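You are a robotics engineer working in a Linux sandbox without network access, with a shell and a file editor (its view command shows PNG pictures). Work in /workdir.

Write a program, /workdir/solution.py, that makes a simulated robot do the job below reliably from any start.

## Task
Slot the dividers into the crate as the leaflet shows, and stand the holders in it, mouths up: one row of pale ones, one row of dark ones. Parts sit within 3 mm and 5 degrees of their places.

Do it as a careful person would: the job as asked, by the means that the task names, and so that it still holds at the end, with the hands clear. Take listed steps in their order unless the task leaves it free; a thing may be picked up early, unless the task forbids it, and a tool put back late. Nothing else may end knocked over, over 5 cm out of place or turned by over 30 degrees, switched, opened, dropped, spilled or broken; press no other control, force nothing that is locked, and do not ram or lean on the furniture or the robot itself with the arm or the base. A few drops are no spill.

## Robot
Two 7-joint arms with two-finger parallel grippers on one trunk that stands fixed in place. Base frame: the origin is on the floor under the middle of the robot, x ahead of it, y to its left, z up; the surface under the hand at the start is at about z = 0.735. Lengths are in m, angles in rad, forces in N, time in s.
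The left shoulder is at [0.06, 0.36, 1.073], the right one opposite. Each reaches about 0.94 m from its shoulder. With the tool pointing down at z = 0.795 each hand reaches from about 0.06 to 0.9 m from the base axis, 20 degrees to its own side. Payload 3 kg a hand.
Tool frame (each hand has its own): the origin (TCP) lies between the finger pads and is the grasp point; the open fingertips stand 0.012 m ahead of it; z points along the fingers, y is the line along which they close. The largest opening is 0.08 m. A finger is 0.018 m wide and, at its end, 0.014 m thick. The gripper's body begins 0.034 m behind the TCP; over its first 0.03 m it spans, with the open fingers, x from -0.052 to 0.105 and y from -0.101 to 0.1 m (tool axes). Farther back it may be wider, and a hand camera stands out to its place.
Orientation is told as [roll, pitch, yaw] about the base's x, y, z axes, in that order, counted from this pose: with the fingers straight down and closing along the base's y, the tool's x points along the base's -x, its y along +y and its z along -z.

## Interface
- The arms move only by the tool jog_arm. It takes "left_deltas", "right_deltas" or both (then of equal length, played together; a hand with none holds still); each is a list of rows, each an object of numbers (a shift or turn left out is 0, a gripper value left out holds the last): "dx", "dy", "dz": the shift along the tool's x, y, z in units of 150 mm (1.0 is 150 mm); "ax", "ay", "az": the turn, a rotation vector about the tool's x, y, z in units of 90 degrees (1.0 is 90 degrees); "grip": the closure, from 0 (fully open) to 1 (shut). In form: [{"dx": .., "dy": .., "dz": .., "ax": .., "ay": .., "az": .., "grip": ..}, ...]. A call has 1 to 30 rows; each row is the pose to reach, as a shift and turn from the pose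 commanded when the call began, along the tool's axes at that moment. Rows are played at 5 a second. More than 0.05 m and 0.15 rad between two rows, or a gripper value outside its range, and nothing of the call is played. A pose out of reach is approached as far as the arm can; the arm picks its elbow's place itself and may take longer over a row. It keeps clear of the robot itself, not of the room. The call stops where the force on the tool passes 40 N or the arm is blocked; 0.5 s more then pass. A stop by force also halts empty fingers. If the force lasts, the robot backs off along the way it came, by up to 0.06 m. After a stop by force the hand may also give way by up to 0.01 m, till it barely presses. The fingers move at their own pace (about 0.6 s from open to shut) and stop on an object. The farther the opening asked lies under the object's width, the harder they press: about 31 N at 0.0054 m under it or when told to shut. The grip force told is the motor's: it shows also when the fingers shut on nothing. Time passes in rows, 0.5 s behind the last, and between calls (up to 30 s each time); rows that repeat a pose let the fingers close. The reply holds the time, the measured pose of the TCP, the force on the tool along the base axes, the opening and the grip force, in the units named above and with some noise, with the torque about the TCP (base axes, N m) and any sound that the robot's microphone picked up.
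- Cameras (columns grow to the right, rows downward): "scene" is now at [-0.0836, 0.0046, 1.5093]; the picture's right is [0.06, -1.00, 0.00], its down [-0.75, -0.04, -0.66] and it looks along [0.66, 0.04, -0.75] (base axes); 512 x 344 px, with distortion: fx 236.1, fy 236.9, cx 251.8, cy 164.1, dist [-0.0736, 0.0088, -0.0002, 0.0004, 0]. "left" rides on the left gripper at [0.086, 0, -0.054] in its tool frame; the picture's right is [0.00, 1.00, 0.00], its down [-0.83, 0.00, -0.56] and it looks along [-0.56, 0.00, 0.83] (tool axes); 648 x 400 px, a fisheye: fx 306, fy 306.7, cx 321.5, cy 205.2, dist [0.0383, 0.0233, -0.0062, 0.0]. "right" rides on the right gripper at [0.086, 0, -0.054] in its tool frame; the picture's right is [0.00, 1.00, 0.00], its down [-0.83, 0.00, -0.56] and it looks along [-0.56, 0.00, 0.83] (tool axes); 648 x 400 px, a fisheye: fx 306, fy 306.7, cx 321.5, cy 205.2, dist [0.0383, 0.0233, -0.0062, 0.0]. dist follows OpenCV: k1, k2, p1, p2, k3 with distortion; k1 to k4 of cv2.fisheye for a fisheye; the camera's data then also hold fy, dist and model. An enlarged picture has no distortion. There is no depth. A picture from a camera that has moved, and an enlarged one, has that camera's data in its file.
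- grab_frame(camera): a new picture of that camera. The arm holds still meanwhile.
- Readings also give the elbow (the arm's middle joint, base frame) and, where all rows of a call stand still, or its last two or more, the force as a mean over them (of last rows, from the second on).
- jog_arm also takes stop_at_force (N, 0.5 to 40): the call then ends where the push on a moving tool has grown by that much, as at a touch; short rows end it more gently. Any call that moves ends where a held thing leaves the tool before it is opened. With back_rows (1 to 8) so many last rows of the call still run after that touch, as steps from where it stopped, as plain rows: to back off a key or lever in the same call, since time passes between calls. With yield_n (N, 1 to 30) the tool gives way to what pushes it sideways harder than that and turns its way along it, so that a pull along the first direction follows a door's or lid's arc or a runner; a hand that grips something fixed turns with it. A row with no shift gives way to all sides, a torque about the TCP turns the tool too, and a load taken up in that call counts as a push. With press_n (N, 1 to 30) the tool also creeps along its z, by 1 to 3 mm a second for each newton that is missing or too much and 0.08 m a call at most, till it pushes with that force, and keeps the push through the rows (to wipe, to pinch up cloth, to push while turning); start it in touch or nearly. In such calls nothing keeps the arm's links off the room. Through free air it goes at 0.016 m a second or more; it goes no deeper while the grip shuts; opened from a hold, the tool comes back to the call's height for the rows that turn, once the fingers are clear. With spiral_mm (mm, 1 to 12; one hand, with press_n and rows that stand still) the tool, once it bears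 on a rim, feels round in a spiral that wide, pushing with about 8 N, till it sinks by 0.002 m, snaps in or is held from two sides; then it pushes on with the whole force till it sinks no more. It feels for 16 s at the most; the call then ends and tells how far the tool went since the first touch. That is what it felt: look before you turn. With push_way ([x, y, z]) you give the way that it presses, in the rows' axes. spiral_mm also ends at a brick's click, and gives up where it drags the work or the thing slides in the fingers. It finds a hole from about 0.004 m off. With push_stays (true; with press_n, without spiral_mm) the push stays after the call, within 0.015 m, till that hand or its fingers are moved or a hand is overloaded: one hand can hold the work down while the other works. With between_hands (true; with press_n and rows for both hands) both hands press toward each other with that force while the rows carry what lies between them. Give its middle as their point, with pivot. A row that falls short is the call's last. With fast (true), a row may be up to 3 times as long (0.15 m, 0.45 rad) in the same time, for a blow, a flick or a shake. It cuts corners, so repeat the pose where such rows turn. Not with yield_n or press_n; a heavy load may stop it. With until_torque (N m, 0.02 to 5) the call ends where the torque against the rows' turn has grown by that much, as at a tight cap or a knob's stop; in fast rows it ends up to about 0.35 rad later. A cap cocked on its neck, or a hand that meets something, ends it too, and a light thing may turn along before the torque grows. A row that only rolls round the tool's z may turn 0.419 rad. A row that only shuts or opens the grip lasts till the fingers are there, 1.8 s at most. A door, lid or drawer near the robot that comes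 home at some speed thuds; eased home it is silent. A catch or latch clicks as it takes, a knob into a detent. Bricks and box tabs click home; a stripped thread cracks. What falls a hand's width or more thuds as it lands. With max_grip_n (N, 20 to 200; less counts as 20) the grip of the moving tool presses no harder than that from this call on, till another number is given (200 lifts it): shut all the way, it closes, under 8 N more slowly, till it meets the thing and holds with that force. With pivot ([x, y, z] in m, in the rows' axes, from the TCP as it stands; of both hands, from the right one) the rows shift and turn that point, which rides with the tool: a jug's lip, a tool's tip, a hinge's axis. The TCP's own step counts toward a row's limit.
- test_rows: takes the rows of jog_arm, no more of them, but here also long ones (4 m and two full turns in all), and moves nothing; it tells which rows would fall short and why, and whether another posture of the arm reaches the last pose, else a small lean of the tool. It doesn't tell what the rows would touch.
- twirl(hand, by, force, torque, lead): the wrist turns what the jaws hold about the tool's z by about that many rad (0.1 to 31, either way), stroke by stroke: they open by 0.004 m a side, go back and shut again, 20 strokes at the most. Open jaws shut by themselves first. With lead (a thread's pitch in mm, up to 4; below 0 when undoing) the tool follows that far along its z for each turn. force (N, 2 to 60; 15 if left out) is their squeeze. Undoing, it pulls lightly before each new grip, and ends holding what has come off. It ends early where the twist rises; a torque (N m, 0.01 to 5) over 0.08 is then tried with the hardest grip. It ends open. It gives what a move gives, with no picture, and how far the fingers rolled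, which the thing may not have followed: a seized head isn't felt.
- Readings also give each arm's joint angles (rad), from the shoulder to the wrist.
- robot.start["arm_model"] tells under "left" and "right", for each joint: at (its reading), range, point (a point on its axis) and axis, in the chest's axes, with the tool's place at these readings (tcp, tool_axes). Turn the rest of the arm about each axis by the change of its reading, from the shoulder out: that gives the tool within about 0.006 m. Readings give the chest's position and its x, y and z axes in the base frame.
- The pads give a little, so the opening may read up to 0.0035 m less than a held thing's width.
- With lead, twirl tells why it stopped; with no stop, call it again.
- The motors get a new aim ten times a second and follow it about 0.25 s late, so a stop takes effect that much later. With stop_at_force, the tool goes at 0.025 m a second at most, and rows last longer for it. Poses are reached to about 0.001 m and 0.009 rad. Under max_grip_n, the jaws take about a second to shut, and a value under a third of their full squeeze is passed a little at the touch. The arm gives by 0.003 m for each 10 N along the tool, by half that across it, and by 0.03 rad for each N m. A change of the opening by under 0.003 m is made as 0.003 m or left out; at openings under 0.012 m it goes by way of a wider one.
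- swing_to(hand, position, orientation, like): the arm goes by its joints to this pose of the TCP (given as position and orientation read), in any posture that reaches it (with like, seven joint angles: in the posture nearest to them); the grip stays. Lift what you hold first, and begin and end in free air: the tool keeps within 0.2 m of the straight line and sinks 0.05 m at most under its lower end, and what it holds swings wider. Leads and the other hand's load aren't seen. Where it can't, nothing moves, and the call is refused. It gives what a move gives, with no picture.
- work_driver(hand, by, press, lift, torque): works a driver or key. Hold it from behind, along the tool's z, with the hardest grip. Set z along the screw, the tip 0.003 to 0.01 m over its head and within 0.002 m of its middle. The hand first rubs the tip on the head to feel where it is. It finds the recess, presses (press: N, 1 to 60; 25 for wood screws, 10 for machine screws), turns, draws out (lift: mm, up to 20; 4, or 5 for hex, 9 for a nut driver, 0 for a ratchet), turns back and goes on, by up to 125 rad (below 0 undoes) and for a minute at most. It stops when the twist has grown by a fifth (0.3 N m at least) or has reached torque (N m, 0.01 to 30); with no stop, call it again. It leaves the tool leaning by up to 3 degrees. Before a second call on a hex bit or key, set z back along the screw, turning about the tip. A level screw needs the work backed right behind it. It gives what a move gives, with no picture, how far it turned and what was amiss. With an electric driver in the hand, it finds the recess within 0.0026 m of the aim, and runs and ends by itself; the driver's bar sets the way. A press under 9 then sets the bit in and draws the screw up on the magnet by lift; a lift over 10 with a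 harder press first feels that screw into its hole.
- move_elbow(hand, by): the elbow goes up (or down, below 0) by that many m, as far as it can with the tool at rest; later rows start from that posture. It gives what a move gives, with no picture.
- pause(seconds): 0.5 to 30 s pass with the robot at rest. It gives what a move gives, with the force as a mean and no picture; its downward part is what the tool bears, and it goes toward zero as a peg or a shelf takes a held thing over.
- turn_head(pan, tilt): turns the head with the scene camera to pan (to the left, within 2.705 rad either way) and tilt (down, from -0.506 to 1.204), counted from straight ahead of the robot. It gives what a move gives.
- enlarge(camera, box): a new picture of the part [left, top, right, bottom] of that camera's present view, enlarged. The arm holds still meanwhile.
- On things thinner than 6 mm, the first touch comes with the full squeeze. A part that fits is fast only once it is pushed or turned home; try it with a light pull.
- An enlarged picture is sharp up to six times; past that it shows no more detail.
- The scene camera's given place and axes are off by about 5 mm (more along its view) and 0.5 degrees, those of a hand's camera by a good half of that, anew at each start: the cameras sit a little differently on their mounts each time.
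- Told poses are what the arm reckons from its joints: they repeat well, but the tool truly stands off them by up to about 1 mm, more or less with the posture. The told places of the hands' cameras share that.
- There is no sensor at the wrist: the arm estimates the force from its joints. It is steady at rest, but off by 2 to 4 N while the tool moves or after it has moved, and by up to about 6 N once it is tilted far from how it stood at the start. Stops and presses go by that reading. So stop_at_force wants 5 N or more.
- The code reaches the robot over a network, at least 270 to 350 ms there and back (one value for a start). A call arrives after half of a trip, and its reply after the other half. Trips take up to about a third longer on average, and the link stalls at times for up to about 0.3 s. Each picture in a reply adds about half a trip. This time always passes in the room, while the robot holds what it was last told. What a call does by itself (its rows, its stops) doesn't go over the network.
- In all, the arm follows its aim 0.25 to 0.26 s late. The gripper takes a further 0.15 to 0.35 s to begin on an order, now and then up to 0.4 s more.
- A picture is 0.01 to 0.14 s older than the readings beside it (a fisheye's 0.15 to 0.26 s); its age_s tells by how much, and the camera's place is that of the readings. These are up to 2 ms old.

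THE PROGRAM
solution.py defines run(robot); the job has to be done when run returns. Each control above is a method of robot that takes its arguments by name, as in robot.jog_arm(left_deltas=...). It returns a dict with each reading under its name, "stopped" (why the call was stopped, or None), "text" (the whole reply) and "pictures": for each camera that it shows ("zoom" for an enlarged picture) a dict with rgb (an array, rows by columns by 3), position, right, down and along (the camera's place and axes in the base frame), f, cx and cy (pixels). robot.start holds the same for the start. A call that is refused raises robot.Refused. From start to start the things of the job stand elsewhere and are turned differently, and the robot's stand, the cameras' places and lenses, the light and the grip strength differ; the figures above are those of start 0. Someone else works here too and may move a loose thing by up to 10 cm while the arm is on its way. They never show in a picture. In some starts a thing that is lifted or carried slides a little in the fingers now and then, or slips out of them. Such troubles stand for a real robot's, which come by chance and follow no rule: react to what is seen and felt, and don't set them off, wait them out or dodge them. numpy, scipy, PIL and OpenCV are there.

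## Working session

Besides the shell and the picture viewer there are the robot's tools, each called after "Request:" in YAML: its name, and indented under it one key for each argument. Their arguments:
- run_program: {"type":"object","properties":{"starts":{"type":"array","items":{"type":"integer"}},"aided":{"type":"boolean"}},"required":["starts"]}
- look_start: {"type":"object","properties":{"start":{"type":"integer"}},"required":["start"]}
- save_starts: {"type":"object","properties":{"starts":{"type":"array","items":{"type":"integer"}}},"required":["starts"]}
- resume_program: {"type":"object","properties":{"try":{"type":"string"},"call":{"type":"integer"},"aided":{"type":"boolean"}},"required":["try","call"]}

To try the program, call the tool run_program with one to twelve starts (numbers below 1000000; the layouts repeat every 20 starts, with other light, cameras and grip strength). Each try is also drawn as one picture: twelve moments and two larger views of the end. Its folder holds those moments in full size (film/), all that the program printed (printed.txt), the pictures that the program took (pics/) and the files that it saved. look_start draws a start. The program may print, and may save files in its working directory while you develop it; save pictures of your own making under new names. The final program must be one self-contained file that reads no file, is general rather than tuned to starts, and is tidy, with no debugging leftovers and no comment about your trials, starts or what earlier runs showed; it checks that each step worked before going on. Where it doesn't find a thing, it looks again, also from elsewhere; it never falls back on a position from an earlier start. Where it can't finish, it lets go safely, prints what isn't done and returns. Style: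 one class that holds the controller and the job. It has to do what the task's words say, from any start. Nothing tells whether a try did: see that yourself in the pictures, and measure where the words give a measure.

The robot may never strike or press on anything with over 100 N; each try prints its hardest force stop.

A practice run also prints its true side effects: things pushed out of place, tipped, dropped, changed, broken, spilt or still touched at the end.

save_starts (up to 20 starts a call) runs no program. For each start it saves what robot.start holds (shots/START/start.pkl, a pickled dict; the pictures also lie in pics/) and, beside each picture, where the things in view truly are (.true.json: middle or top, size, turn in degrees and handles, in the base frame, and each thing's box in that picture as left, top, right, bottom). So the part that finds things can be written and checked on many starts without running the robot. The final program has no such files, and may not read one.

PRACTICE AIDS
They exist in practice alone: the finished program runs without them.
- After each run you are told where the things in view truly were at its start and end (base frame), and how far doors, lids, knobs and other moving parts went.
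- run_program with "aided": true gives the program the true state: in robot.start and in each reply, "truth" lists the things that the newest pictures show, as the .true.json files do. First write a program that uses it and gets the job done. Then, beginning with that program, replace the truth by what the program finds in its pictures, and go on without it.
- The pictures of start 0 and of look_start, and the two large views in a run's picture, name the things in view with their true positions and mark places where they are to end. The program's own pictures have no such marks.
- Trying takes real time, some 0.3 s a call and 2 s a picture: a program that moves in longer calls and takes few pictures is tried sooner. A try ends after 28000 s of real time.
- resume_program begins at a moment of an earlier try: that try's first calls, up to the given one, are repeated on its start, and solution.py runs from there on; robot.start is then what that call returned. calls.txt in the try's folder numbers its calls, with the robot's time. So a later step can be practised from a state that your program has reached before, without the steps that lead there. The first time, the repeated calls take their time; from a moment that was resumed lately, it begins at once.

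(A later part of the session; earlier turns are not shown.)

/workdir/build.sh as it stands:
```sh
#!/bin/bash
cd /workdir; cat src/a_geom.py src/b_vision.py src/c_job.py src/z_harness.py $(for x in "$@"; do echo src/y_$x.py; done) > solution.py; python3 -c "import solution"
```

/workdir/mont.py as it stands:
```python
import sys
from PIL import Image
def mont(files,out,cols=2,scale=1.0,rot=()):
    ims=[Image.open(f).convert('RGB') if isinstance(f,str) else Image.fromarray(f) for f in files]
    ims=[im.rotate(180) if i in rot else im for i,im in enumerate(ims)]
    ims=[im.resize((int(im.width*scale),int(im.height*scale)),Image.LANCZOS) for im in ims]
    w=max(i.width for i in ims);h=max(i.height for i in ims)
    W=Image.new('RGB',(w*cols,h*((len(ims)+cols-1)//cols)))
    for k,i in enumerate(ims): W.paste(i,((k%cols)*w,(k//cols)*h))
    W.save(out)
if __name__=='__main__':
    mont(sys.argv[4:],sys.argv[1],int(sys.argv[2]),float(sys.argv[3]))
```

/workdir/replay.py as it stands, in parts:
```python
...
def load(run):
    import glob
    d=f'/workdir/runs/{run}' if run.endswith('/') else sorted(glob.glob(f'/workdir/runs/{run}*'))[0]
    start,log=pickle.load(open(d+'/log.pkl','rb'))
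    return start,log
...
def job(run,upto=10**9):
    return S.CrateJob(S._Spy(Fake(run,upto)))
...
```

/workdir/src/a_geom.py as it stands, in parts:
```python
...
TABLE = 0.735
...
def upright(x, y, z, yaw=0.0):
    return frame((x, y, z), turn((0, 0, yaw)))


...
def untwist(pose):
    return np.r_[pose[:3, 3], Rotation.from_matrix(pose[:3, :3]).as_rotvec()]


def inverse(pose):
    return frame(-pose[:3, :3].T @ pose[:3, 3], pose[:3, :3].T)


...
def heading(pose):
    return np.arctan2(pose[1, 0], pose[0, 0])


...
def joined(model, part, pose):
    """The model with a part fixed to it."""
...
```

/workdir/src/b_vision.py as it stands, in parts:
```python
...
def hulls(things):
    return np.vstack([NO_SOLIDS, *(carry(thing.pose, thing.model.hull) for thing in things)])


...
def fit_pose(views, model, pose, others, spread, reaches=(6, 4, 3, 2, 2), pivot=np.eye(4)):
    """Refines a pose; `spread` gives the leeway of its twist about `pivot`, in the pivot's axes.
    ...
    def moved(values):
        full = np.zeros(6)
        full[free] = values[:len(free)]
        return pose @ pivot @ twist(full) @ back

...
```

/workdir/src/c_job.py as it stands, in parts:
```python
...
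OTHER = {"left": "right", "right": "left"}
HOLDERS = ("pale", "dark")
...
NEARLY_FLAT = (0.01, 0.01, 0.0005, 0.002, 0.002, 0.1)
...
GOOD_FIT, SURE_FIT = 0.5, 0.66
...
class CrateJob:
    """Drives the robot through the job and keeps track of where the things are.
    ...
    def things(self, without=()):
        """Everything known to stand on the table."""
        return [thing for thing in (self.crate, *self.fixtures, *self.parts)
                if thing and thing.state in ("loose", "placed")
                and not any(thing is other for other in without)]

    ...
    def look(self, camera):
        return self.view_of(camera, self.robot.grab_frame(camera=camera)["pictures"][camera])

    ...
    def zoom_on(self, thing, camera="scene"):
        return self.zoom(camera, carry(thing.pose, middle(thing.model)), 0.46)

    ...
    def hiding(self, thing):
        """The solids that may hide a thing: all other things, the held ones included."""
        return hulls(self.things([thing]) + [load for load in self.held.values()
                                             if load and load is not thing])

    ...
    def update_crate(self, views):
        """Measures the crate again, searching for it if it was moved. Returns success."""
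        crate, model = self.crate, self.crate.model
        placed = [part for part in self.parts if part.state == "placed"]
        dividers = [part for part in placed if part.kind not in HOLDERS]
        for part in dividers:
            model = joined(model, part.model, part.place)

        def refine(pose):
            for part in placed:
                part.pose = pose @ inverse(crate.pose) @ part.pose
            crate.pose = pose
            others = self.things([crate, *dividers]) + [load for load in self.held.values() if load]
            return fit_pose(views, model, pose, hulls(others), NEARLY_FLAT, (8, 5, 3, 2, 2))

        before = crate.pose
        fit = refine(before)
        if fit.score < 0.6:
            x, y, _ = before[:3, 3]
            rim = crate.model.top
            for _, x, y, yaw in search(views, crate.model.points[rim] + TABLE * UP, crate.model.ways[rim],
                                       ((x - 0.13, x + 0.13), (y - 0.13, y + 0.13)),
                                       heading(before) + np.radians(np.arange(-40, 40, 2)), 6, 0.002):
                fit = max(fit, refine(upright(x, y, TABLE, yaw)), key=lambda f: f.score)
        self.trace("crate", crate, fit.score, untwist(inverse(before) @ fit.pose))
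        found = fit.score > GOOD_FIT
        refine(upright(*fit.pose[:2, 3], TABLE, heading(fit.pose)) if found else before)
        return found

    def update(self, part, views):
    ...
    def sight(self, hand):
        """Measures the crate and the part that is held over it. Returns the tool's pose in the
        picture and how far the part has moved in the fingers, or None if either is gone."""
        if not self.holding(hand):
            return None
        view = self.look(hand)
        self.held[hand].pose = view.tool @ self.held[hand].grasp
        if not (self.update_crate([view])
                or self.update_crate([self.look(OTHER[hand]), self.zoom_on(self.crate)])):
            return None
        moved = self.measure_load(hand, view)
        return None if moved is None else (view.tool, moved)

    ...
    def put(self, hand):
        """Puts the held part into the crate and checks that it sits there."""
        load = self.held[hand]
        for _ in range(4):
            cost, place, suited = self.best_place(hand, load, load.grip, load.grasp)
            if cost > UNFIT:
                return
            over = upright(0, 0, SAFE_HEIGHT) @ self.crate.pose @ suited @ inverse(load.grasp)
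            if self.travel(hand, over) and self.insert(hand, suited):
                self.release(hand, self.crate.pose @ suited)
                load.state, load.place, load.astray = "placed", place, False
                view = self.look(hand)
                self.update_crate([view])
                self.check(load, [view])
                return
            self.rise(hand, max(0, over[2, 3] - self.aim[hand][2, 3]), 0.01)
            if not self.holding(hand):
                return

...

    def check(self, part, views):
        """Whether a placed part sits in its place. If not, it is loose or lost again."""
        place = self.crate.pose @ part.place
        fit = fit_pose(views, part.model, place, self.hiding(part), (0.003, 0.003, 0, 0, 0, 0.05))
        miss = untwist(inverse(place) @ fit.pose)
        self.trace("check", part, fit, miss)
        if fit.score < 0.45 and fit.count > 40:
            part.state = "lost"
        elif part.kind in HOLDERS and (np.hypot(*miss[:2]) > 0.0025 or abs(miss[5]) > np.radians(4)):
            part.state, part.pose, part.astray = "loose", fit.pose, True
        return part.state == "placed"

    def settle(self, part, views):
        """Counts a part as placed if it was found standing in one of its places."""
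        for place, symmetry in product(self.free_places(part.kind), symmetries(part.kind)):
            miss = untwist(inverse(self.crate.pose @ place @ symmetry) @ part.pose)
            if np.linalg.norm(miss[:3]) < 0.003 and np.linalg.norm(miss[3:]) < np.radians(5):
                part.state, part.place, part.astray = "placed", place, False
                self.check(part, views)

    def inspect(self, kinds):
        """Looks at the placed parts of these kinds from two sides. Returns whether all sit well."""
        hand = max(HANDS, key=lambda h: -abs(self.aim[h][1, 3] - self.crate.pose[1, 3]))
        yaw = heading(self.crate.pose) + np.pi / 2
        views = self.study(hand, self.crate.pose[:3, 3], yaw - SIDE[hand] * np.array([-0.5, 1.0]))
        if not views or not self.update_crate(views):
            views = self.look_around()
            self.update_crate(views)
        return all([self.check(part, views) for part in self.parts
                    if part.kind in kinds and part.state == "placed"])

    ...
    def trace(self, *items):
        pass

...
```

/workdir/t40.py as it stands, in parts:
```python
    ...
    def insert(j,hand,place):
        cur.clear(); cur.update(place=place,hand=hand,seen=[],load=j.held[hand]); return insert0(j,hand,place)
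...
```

```bash
cd /workdir && cp src/c_job.py tmp/c_job_before_join.py && python3 - <<'E'
p='src/c_job.py'; s=open(p).read()
def rep(a,b):
    global s
    assert s.count(a)==1,(s.count(a),a); s=s.replace(a,b)
rep('''        """Measures the crate again, searching for it if it was moved. Returns success."""
        crate, model = self.crate, self.crate.model
        placed = [part for part in self.parts if part.state == "placed"]
        dividers = [part for part in placed if part.kind not in HOLDERS]
        for part in dividers:
            model = joined(model, part.model, part.place)

        def refine(pose):
            for part in placed:
                part.pose = pose @ inverse(crate.pose) @ part.pose
            crate.pose = pose
            others = self.things([crate, *dividers]) + [load for load in self.held.values() if load]
            return fit_pose(views, model, pose, hulls(others), NEARLY_FLAT, (8, 5, 3, 2, 2))

        before = crate.pose
        fit = refine(before)
        if fit.score < 0.6:
''','''        """Measures the crate again, together with the parts in it, which hide much of it. If it
        was moved, it is searched for where the head has a picture of it. Returns success."""
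        crate, model = self.crate, self.crate.model
        placed = [part for part in self.parts if part.state == "placed"]
        others = hulls(self.things([crate, *placed]) + [load for load in self.held.values() if load])
        for part in placed:
            model = joined(model, part.model, inverse(crate.pose) @ part.pose)

        def refine(pose):
            return fit_pose(views, model, pose, others, NEARLY_FLAT, (8, 5, 3, 2, 2))

        before, wide = crate.pose, any(view.camera == "scene" for view in views)
        fit = refine(before)
        if wide and fit.score < 0.6:
''')
rep('''        found = fit.score > GOOD_FIT
        refine(upright(*fit.pose[:2, 3], TABLE, heading(fit.pose)) if found else before)
        return found
''','''        found = fit.score > (GOOD_FIT if wide else 0.6)
        for thing in (crate, *placed) if found else ():
            thing.pose = upright(*fit.pose[:2, 3], TABLE, heading(fit.pose)) @ inverse(before) @ thing.pose
        return found
''')
rep('''                or self.update_crate([self.look(OTHER[hand]), self.zoom_on(self.crate)])):
''','''                or self.update_crate([view, self.look(OTHER[hand]), self.zoom_on(self.crate)])):
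''')
rep('''                load.state, load.place, load.astray = "placed", place, False
                view = self.look(hand)
                self.update_crate([view])
                self.check(load, [view])
                return
''','''                view = self.look(hand)
                self.update_crate([view])
                self.check(load, place, [view])
                return
''')
rep('''    def check(self, part, views):
        """Whether a placed part sits in its place. If not, it is loose or lost again."""
        place = self.crate.pose @ part.place
        fit = fit_pose(views, part.model, place, self.hiding(part), (0.003, 0.003, 0, 0, 0, 0.05))
        miss = untwist(inverse(place) @ fit.pose)
        self.trace("check", part, fit, miss)
        if fit.score < 0.45 and fit.count > 40:
            part.state = "lost"
        elif part.kind in HOLDERS and (np.hypot(*miss[:2]) > 0.0025 or abs(miss[5]) > np.radians(4)):
            part.state, part.pose, part.astray = "loose", fit.pose, True
        return part.state == "placed"
''','''    def check(self, part, place, views):
        """Whether a part sits in this place. If so it counts as placed, else as loose or lost."""
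        part.state, part.place, part.pose, part.astray = "placed", place, self.crate.pose @ place, False
        fit = fit_pose(views, part.model, part.pose, self.hiding(part), (0.003, 0.003, 0, 0, 0, 0.05))
        miss = untwist(inverse(part.pose) @ fit.pose)
        self.trace("check", part, fit, miss)
        if fit.score < 0.45 and fit.count > 40:
            part.state = "lost"
        elif part.kind in HOLDERS:
            part.pose = fit.pose
            if np.hypot(*miss[:2]) > 0.0025 or abs(miss[5]) > np.radians(4):
                part.state, part.astray = "loose", True
        return part.state == "placed"
''')
rep('''                part.state, part.place, part.astray = "placed", place, False
                self.check(part, views)
''','''                self.check(part, place, views)
                return
''')
rep('''        return all([self.check(part, views) for part in self.parts
''','''        return all([self.check(part, part.place, views) for part in self.parts
''')
open(p,'w').write(s)
E
./build.sh; cat > t44.py <<'E'
from replay import *
import io,contextlib,time
np.set_printoptions(precision=1,suppress=True,linewidth=220)
for run in sys.argv[1:]:
    j=job(run+'/'); lines=[]; cr=[]
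    def tr(j,*it):
        if it[0]=='check' and it[1].kind in S.HOLDERS: lines.append(f"{j.robot.n}:{it[1].kind[0]}{round(it[1].place[0,3]*1000)} s{it[2].score:.2f} {it[3][:2]*1000}")
    S.CrateJob.trace=tr
    up0=S.CrateJob.update_crate; ts=[]
    def up(j,views):
        n=sum(p.state=='placed' for p in j.parts); t=time.process_time(); got=[]
        S.CrateJob.trace=lambda j,*it:got.append(it[2]); r=up0(j,views); S.CrateJob.trace=tr
        cr.append((j.robot.n,n,r,got[0],*j.crate.pose[:2,3]*1000,S.heading(j.crate.pose)*1000,time.process_time()-t)); return r
    S.CrateJob.update_crate=up
    try:
        with contextlib.redirect_stdout(io.StringIO()): j.run()
    except End as e: print(run,'end',e)
    S.CrateJob.update_crate=up0
    R=np.array(cr,float); m=np.median(R[R[:,1]<8,4:7],0)
    for lo,hi in ((0,4),(4,8),(8,10),(10,13)):
        k=(R[:,1]>=lo)&(R[:,1]<hi); D=R[k,4:7]-m
        print(run,lo,hi,k.sum(),'found',R[k,2].mean(),'min score %.2f'%R[k,3].min(),'mean',D.mean(0),'sd',D.std(0),'max',np.abs(D).max(0),'cpu %.2f'%R[k,7].mean())
    print('  ','; '.join(lines),flush=True)
E
export OPENBLAS_NUM_THREADS=1; (python3 t44.py 025_start54 025_start58 025_start59 > tmp/a.txt 2>&1 &) ; timeout 570 python3 t44.py 025_start63 025_start61 025_start62 > tmp/b.txt 2>&1; cat tmp/a.txt tmp/b.txt
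```

```text
/workdir/t44.py:22: RuntimeWarning: Mean of empty slice.
  print(run,lo,hi,k.sum(),'found',R[k,2].mean(),'min score %.2f'%R[k,3].min(),'mean',D.mean(0),'sd',D.std(0),'max',np.abs(D).max(0),'cpu %.2f'%R[k,7].mean())
numpy/_core/_methods.py:144: RuntimeWarning: invalid value encountered in scalar divide
  ret = ret.dtype.type(ret / rcount)
025_start54 end (303, 'grab_frame')
025_start54 0 4 24 found 1.0 min score 0.72 mean [0.4 0.4 0.3] sd [0.7 0.5 0.4] max [1.7 1.2 1.4] cpu 0.04
025_start54 4 8 21 found 1.0 min score 0.66 mean [-0.1 -0.2 -1.5] sd [0.6 0.4 2.3] max [ 1.4  1.1 10.3] cpu 0.06
025_start54 8 10 4 found 0.75 min score 0.56 mean [-0.3 -0.7  9.9] sd [0.  0.4 5.1] max [ 0.4  1.1 14.9] cpu 0.11
Traceback (most recent call last):
  File "/workdir/t44.py", line 22, in <module>
    print(run,lo,hi,k.sum(),'found',R[k,2].mean(),'min score %.2f'%R[k,3].min(),'mean',D.mean(0),'sd',D.std(0),'max',np.abs(D).max(0),'cpu %.2f'%R[k,7].mean())
                                                                   ~~~~~~~~~~^^
ValueError: zero-size array to reduction operation minimum which has no identity
/workdir/t44.py:22: RuntimeWarning: Mean of empty slice.
  print(run,lo,hi,k.sum(),'found',R[k,2].mean(),'min score %.2f'%R[k,3].min(),'mean',D.mean(0),'sd',D.std(0),'max',np.abs(D).max(0),'cpu %.2f'%R[k,7].mean())
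numpy/_core/_methods.py:144: RuntimeWarning: invalid value encountered in scalar divide
  ret = ret.dtype.type(ret / rcount)
025_start63 end (289, 'grab_frame')
025_start63 0 4 26 found 1.0 min score 0.74 mean [ 0.1 -0.1  0.7] sd [0.3 0.2 0.8] max [0.6 0.5 2.6] cpu 0.04
025_start63 4 8 23 found 0.9565217391304348 min score 0.40 mean [-0.   0.1 -1.7] sd [0.5 0.2 3. ] max [ 1.1  0.4 10.7] cpu 0.06
Traceback (most recent call last):
  File "/workdir/t44.py", line 22, in <module>
    print(run,lo,hi,k.sum(),'found',R[k,2].mean(),'min score %.2f'%R[k,3].min(),'mean',D.mean(0),'sd',D.std(0),'max',np.abs(D).max(0),'cpu %.2f'%R[k,7].mean())
                                                                   ~~~~~~~~~~^^
ValueError: zero-size array to reduction operation minimum which has no identity
```

```bash
cd /workdir && python3 - <<'E'
p='src/c_job.py'; s=open(p).read()
def rep(a,b):
    global s
    assert s.count(a)==1,(s.count(a),a); s=s.replace(a,b)
rep('''        for thing in (crate, *placed) if found else ():
            thing.pose = upright(*fit.pose[:2, 3], TABLE, heading(fit.pose)) @ inverse(before) @ thing.pose
        return found
''','''        if found:
            crate.pose = upright(*fit.pose[:2, 3], TABLE, heading(fit.pose))
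            for part in placed:
                part.pose = crate.pose @ inverse(before) @ part.pose
        return found
''')
open(p,'w').write(s)
E
./build.sh; sed -i 's/        print(run,lo,hi/        if k.any(): print(run,lo,hi/' t44.py
export OPENBLAS_NUM_THREADS=1; (python3 t44.py 025_start54 025_start58 025_start59 > tmp/a.txt 2>&1 &) ; timeout 570 python3 t44.py 025_start63 025_start61 025_start62 > tmp/b.txt 2>&1; sleep 5; cat tmp/a.txt tmp/b.txt
```

```text
025_start54 end (391, 'grab_frame')
025_start54 0 4 24 found 1.0 min score 0.72 mean [0.4 0.4 0.3] sd [0.7 0.5 0.4] max [1.7 1.2 1.4] cpu 0.05
025_start54 4 8 21 found 1.0 min score 0.66 mean [-0.1 -0.2 -1.5] sd [0.6 0.4 2.3] max [ 1.4  1.1 10.3] cpu 0.08
025_start54 8 10 10 found 1.0 min score 0.69 mean [ 0.4 -0.3  0.7] sd [0.5 0.1 1.5] max [1.3 0.5 4.1] cpu 0.12
025_start54 10 13 10 found 1.0 min score 0.67 mean [-0.2 -0.   1.1] sd [0.1 0.2 0.6] max [0.5 0.4 2.6] cpu 0.14
   201:p-114 s0.83 [-0.5  0.3]; 227:p-38 s0.86 [-0.4 -0.2]; 254:p114 s0.80 [ 0.6 -0.6]; 282:p38 s0.87 [-1.3 -0.2]; 308:d-114 s0.76 [-0.8 -0.3]; 335:d114 s0.70 [ 1.3 -0. ]; 362:d-38 s0.73 [-0.3 -1. ]
025_start58 end (330, 'jog_arm')
025_start58 0 4 25 found 1.0 min score 0.77 mean [-0.   0.  -0.1] sd [0.5 0.2 1.8] max [1.2 0.5 8.6] cpu 0.05
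025_start58 4 8 21 found 1.0 min score 0.77 mean [-0.4 -0.1 -0.4] sd [0.5 0.4 0.6] max [1.  0.8 1.4] cpu 0.08
025_start58 8 10 9 found 1.0 min score 0.71 mean [-0.4  0.1  1.7] sd [0.5 0.2 0.9] max [1.  0.5 4.3] cpu 0.12
   198:p-114 s0.85 [0.7 0.5]; 226:p114 s0.84 [-0.3 -0.6]; 253:p-38 s0.85 [-0.2 -0.3]; 279:p38 s0.85 [-0.3  0.2]; 305:d-114 s0.74 [0.1 0.3]
025_start63 end (370, 'jog_arm')
025_start63 0 4 26 found 1.0 min score 0.74 mean [ 0.  -0.1  0.6] sd [0.3 0.2 0.8] max [0.6 0.5 2.5] cpu 0.05
025_start63 4 8 24 found 1.0 min score 0.72 mean [-0.1 -0.  -0.4] sd [0.5 0.2 1.2] max [1.4 0.4 4.2] cpu 0.08
025_start63 8 10 9 found 1.0 min score 0.70 mean [ 0.   0.  -0.3] sd [0.5 0.2 0.7] max [0.9 0.4 1.3] cpu 0.11
025_start63 10 13 5 found 0.8 min score 0.44 mean [-0.7  0.6 -1.2] sd [0.1 0.1 0.3] max [0.8 0.7 1.7] cpu 0.13
   196:p-114 s0.80 [1.4 0.9]; 239:p-38 s0.79 [-0.2  0.5]; 267:p114 s0.82 [0.5 0.8]; 294:p38 s0.82 [ 0.7 -0.5]; 317:d114 s0.68 [-0.9  0.6]; 344:d-114 s0.69 [0.4 0.6]; 370:d-38 s0.21 [-0.4 -0.4]
025_start61 end (221, 'jog_arm')
025_start61 0 4 26 found 1.0 min score 0.76 mean [ 0.  -0.   0.3] sd [0.2 0.2 0.6] max [0.6 0.6 2.1] cpu 0.05
025_start61 4 8 9 found 1.0 min score 0.72 mean [-0.1 -0.  -0.5] sd [0.1 0.1 0.5] max [0.4 0.3 1.2] cpu 0.07
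   200:p-114 s0.85 [1.  0.5]
025_start62 end (398, 'jog_arm')
025_start62 0 4 31 found 1.0 min score 0.78 mean [-0.4  0.5  0. ] sd [1.  0.7 1.8] max [2.8 1.8 7.7] cpu 0.05
025_start62 4 8 22 found 1.0 min score 0.70 mean [ 0.1  0.1 -0.3] sd [0.4 0.7 1.4] max [1.4 1.8 4.1] cpu 0.07
025_start62 8 10 10 found 1.0 min score 0.70 mean [ 0.3  0.6 -0.4] sd [0.3 0.5 0.8] max [0.8 1.1 2.1] cpu 0.10
025_start62 10 13 3 found 1.0 min score 0.68 mean [0.6 0.4 1. ] sd [0.4 0.3 4.1] max [1.1 0.7 6.6] cpu 0.11
   247:p-114 s0.84 [-0.1  0.2]; 270:p114 s0.85 [1.1 0.3]; 297:p-38 s0.86 [ 0. -0.]; 323:p38 s0.81 [0.2 0.5]; 350:d114 s0.73 [-1.  -0.7]; 377:d-114 s0.72 [0.1 0.3]
```

```bash
cd /workdir && cat > t45.py <<'E'
import sys,shutil,io,contextlib,time
sys.path.insert(0,'/workdir/runs/025_start63')
from replay import *
assert '025' in S.__file__
np.set_printoptions(precision=1,suppress=True,linewidth=220)
S.CrateJob.trace=lambda *a:None; S._snap=lambda j:None
up0,ck0=S.CrateJob.update_crate,S.CrateJob.check
for run in sys.argv[1:]:
    j=job(run+'/'); lines=[]; cr=[]; sh={}; rel={}
    j.robot.r.upto=428 if run.endswith('63') else 10**9
    def up(j,views):
        pose=sh.setdefault('c',j.crate.pose); model=j.crate.model
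        placed=[p for p in j.parts if id(p) in rel and p.state in('placed','loose')]
        for p in placed: model=S.joined(model,p.model,rel[id(p)])
        others=S.hulls(j.things([j.crate,*placed])+[l for l in j.held.values() if l])
        fit=S.fit_pose(views,model,pose,others,S.NEARLY_FLAT,(8,5,3,2,2))
        if fit.score>0.6: sh['c']=S.upright(*fit.pose[:2,3],S.TABLE,S.heading(fit.pose))
        r=up0(j,views)
        cr.append((j.robot.n,len(placed),fit.score,*sh['c'][:2,3]*1000,S.heading(sh['c'])*1000,*j.crate.pose[:2,3]*1000,S.heading(j.crate.pose)*1000)); return r
    def ck(j,part,views):
        place=sh['c']@part.place
        fit=S.fit_pose(views,part.model,place,j.hiding(part),(0.003,0.003,0,0,0,0.05))
        rel[id(part)]=S.inverse(sh['c'])@fit.pose if part.kind in S.HOLDERS else part.place
        if part.kind in S.HOLDERS: lines.append(f"{j.robot.n}:{part.kind[0]}{round(part.place[0,3]*1000)} s{fit.score:.2f} {S.untwist(S.inverse(place)@fit.pose)[:2]*1000}")
        return ck0(j,part,views)
    S.CrateJob.update_crate,S.CrateJob.check=up,ck
    try:
        with contextlib.redirect_stdout(io.StringIO()): j.run()
    except End as e: print(run,'end',e)
    R=np.array(cr,float); m=np.median(R[R[:,1]<8,3:6],0)
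    for lo,hi in ((8,10),(10,13)):
        k=(R[:,1]>=lo)&(R[:,1]<hi); D=R[k,3:6]-m; O=R[k,6:9]-m
        print(run,lo,hi,k.sum(),'min score %.2f'%R[k,2].min(),'new mean',D.mean(0),'sd',D.std(0),'max',np.abs(D).max(0),'| old sd',O.std(0),'max',np.abs(O).max(0))
    print('  ','; '.join(lines),flush=True)
E
export OPENBLAS_NUM_THREADS=1; (python3 t45.py 025_start54 025_start58 025_start59 > tmp/a.txt 2>&1 &) ; timeout 570 python3 t45.py 025_start63 025_start61 025_start62 > tmp/b.txt 2>&1; sleep 15; cat tmp/a.txt tmp/b.txt
```

```text
025_start54 8 10 10 min score 0.69 new mean [ 0.4 -0.3  0.7] sd [0.5 0.1 1.4] max [1.3 0.5 4.1] | old sd [0.5 0.2 1.2] max [1.3 0.6 2.9]
025_start54 10 13 17 min score 0.67 new mean [-0.1 -0.1  0.9] sd [0.4 0.3 1.5] max [1.4 0.9 4.9] | old sd [ 4.6 30.4  5. ] max [14.3 94.2 14.6]
   201:p-114 s0.83 [-0.5  0.3]; 227:p-38 s0.87 [-0.4 -0.1]; 254:p114 s0.80 [ 0.6 -0.6]; 282:p38 s0.86 [-1.3 -0.3]; 308:d-114 s0.76 [-0.8 -0.3]; 335:d114 s0.70 [ 1.3 -0. ]; 362:d-38 s0.73 [-0.3 -0.9]; 412:d38 s0.80 [-0.1  1.5]; 417:d-114 s0.75 [-1.  -0.2]; 417:d114 s0.76 [1.6 0.4]; 417:p114 s0.80 [ 0.9 -0.5]; 417:p-38 s0.83 [-0.5 -0.1]; 417:p-114 s0.84 [-0.6  0.6]; 417:d-38 s0.73 [-0.4 -1. ]; 417:d38 s0.76 [-0.4  1.8]; 417:p38 s0.85 [-1.2 -0.4]
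025_start58 8 10 10 min score 0.71 new mean [-0.4  0.1  1.7] sd [0.5 0.2 0.9] max [1.  0.5 4.2] | old sd [0.6 0.5 1.6] max [1.3 1.8 3.2]
025_start58 10 13 11 min score 0.70 new mean [-0.6 -0.2  1. ] sd [0.5 0.6 1.7] max [1.2 1.1 5.8] | old sd [0.5 0.5 1.2] max [1.4 0.9 3.5]
   198:p-114 s0.85 [0.7 0.5]; 226:p114 s0.84 [-0.3 -0.6]; 253:p-38 s0.86 [-0.2 -0.3]; 279:p38 s0.85 [-0.3  0.2]; 305:d-114 s0.74 [0.1 0.3]; 331:d-38 s0.81 [-0.6  0. ]; 358:d114 s0.74 [0.9 0.5]; 385:d38 s0.82 [-0.5  0.2]; 389:p-38 s0.84 [-0.6  0.1]; 389:p114 s0.78 [0.3 0. ]; 389:p38 s0.85 [-0.7  0.6]; 389:d38 s0.74 [-0.9  0.3]; 389:p-114 s0.86 [0.6 0.9]; 389:d-114 s0.73 [-0.1  0.2]; 389:d114 s0.72 [1.6 1.2]; 389:d-38 s0.70 [-1.  0.]
025_start59 8 10 10 min score 0.74 new mean [ 0.1 -0.1  0.8] sd [0.4 0.2 0.9] max [0.9 0.4 2.8] | old sd [0.4 0.2 0.8] max [0.9 0.4 2.4]
025_start59 10 13 17 min score 0.62 new mean [-0.1  0.1  1. ] sd [0.4 0.3 1.7] max [0.7 0.6 4.2] | old sd [0.5 0.6 2. ] max [0.7 1.6 5. ]
   238:p-114 s0.85 [ 0.1 -0.1]; 265:p114 s0.82 [0.6 0.7]; 296:p-38 s0.87 [-1.3  0.8]; 322:p38 s0.86 [0.9 0.3]; 349:d114 s0.66 [-1.2  1. ]; 376:d-114 s0.74 [-0.5  0.2]; 402:d-38 s0.79 [2.5 0.3]; 428:d38 s0.83 [0.1 0.2]; 432:p-38 s0.83 [-1.6  1.3]; 432:p-114 s0.84 [-0.3  0.1]; 432:p38 s0.82 [0.9 1.2]; 432:d114 s0.73 [-0.8  1.1]; 432:d38 s0.72 [-0.4  0.3]; 432:p114 s0.79 [1.6 1.7]; 432:d-114 s0.74 [-0.8 -0.2]; 432:d-38 s0.70 [1.6 0.2]; 460:d114 s0.71 [1.8 0.7]; 464:p-38 s0.81 [-1.5  0.6]; 464:p-114 s0.78 [-0.1 -0.3]; 464:p38 s0.80 [0.7 0.5]; 464:d114 s0.66 [1.9 0.8]; 464:d38 s0.70 [-0.6  0.3]; 464:p114 s0.81 [1.  1.1]; 464:d-114 s0.68 [-0.5  0. ]; 464:d-38 s0.71 [1.9 0.3]
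025_start63 end (428, 'enlarge')
025_start63 8 10 9 min score 0.70 new mean [ 0.   0.  -0.3] sd [0.5 0.2 0.7] max [0.9 0.4 1.3] | old sd [0.5 0.1 0.9] max [0.8 0.3 1.5]
025_start63 10 13 16 min score 0.58 new mean [-0.7  0.6 -1.1] sd [0.2 0.3 1.5] max [1.3 0.8 6. ] | old sd [ 4.7 22.5  1. ] max [19.  93.4  3.2]
   196:p-114 s0.80 [1.4 0.9]; 239:p-38 s0.79 [-0.2  0.5]; 267:p114 s0.82 [0.6 0.8]; 294:p38 s0.82 [ 0.7 -0.5]; 317:d114 s0.68 [-0.9  0.6]; 344:d-114 s0.69 [0.4 0.6]; 387:d-38 s0.73 [0.9 0.2]; 413:d38 s0.76 [1.  0.8]; 417:p-114 s0.84 [1.  1.4]; 417:d114 s0.70 [-0.1  1.6]; 417:p38 s0.82 [0.2 0.5]; 417:d-38 s0.66 [-0.2  0.5]; 417:p114 s0.76 [1.3 1.8]; 417:d-114 s0.72 [-0.4  0.9]; 417:p-38 s0.81 [-0.7  1.4]; 417:d38 s0.66 [0.2 1.3]
025_start61 8 10 9 min score 0.70 new mean [0.6 0.2 0.1] sd [0.5 0.1 1.2] max [1.3 0.4 2.4] | old sd [0.5 0.2 0.6] max [1.4 0.4 1.7]
025_start61 10 13 10 min score 0.71 new mean [-0.1  0.3  0.2] sd [0.2 0.2 2.3] max [0.4 0.6 5.9] | old sd [0.4 1.5 3.6] max [1.  3.6 9.2]
   200:p-114 s0.85 [1.  0.5]; 222:p-38 s0.86 [0.3 0.3]; 245:p114 s0.82 [1.6 0.3]; 272:p38 s0.76 [0.2 1.3]; 299:d114 s0.76 [ 0.2 -0.7]; 322:d-114 s0.75 [-0.2  1.3]; 348:d-38 s0.77 [ 0.7 -0.6]; 370:d38 s0.82 [-0.3  0.4]; 374:d114 s0.80 [ 0.9 -0.1]; 374:d-114 s0.76 [-1.   1.4]; 374:p-38 s0.86 [-0.1  0.3]; 374:p38 s0.86 [-0.3  1.4]; 374:p114 s0.80 [1.9 0.9]; 374:p-114 s0.88 [0.9 0.7]; 374:d-38 s0.75 [ 0.2 -0.8]; 374:d38 s0.77 [-0.8  0.6]
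025_start62 8 10 10 min score 0.70 new mean [ 0.3  0.6 -0.4] sd [0.3 0.5 0.8] max [0.8 1.1 2.1] | old sd [0.3 0.6 0.8] max [0.7 1.4 2. ]
025_start62 10 13 9 min score 0.68 new mean [0.5 0.4 0.5] sd [0.3 0.4 2.8] max [1.1 0.9 6.6] | old sd [0.2 0.5 4.3] max [1.  1.6 7.6]
   247:p-114 s0.84 [-0.1  0.2]; 270:p114 s0.85 [1.1 0.3]; 297:p-38 s0.86 [ 0. -0.]; 323:p38 s0.81 [0.2 0.5]; 350:d114 s0.73 [-1.  -0.7]; 377:d-114 s0.72 [0.1 0.3]; 399:d-38 s0.78 [0.4 0.1]; 421:d38 s0.82 [0.1 0.2]; 425:d-38 s0.76 [-0.3  0.2]; 425:p38 s0.85 [-0.4  0.7]; 425:p-114 s0.82 [-0.5  0.1]; 425:p-38 s0.83 [-0.7 -0.1]; 425:d114 s0.73 [-0.2 -0.3]; 425:p114 s0.82 [1.7 0.9]; 425:d-114 s0.75 [-0.7  0.4]; 425:d38 s0.78 [-0.4  0.2]
```

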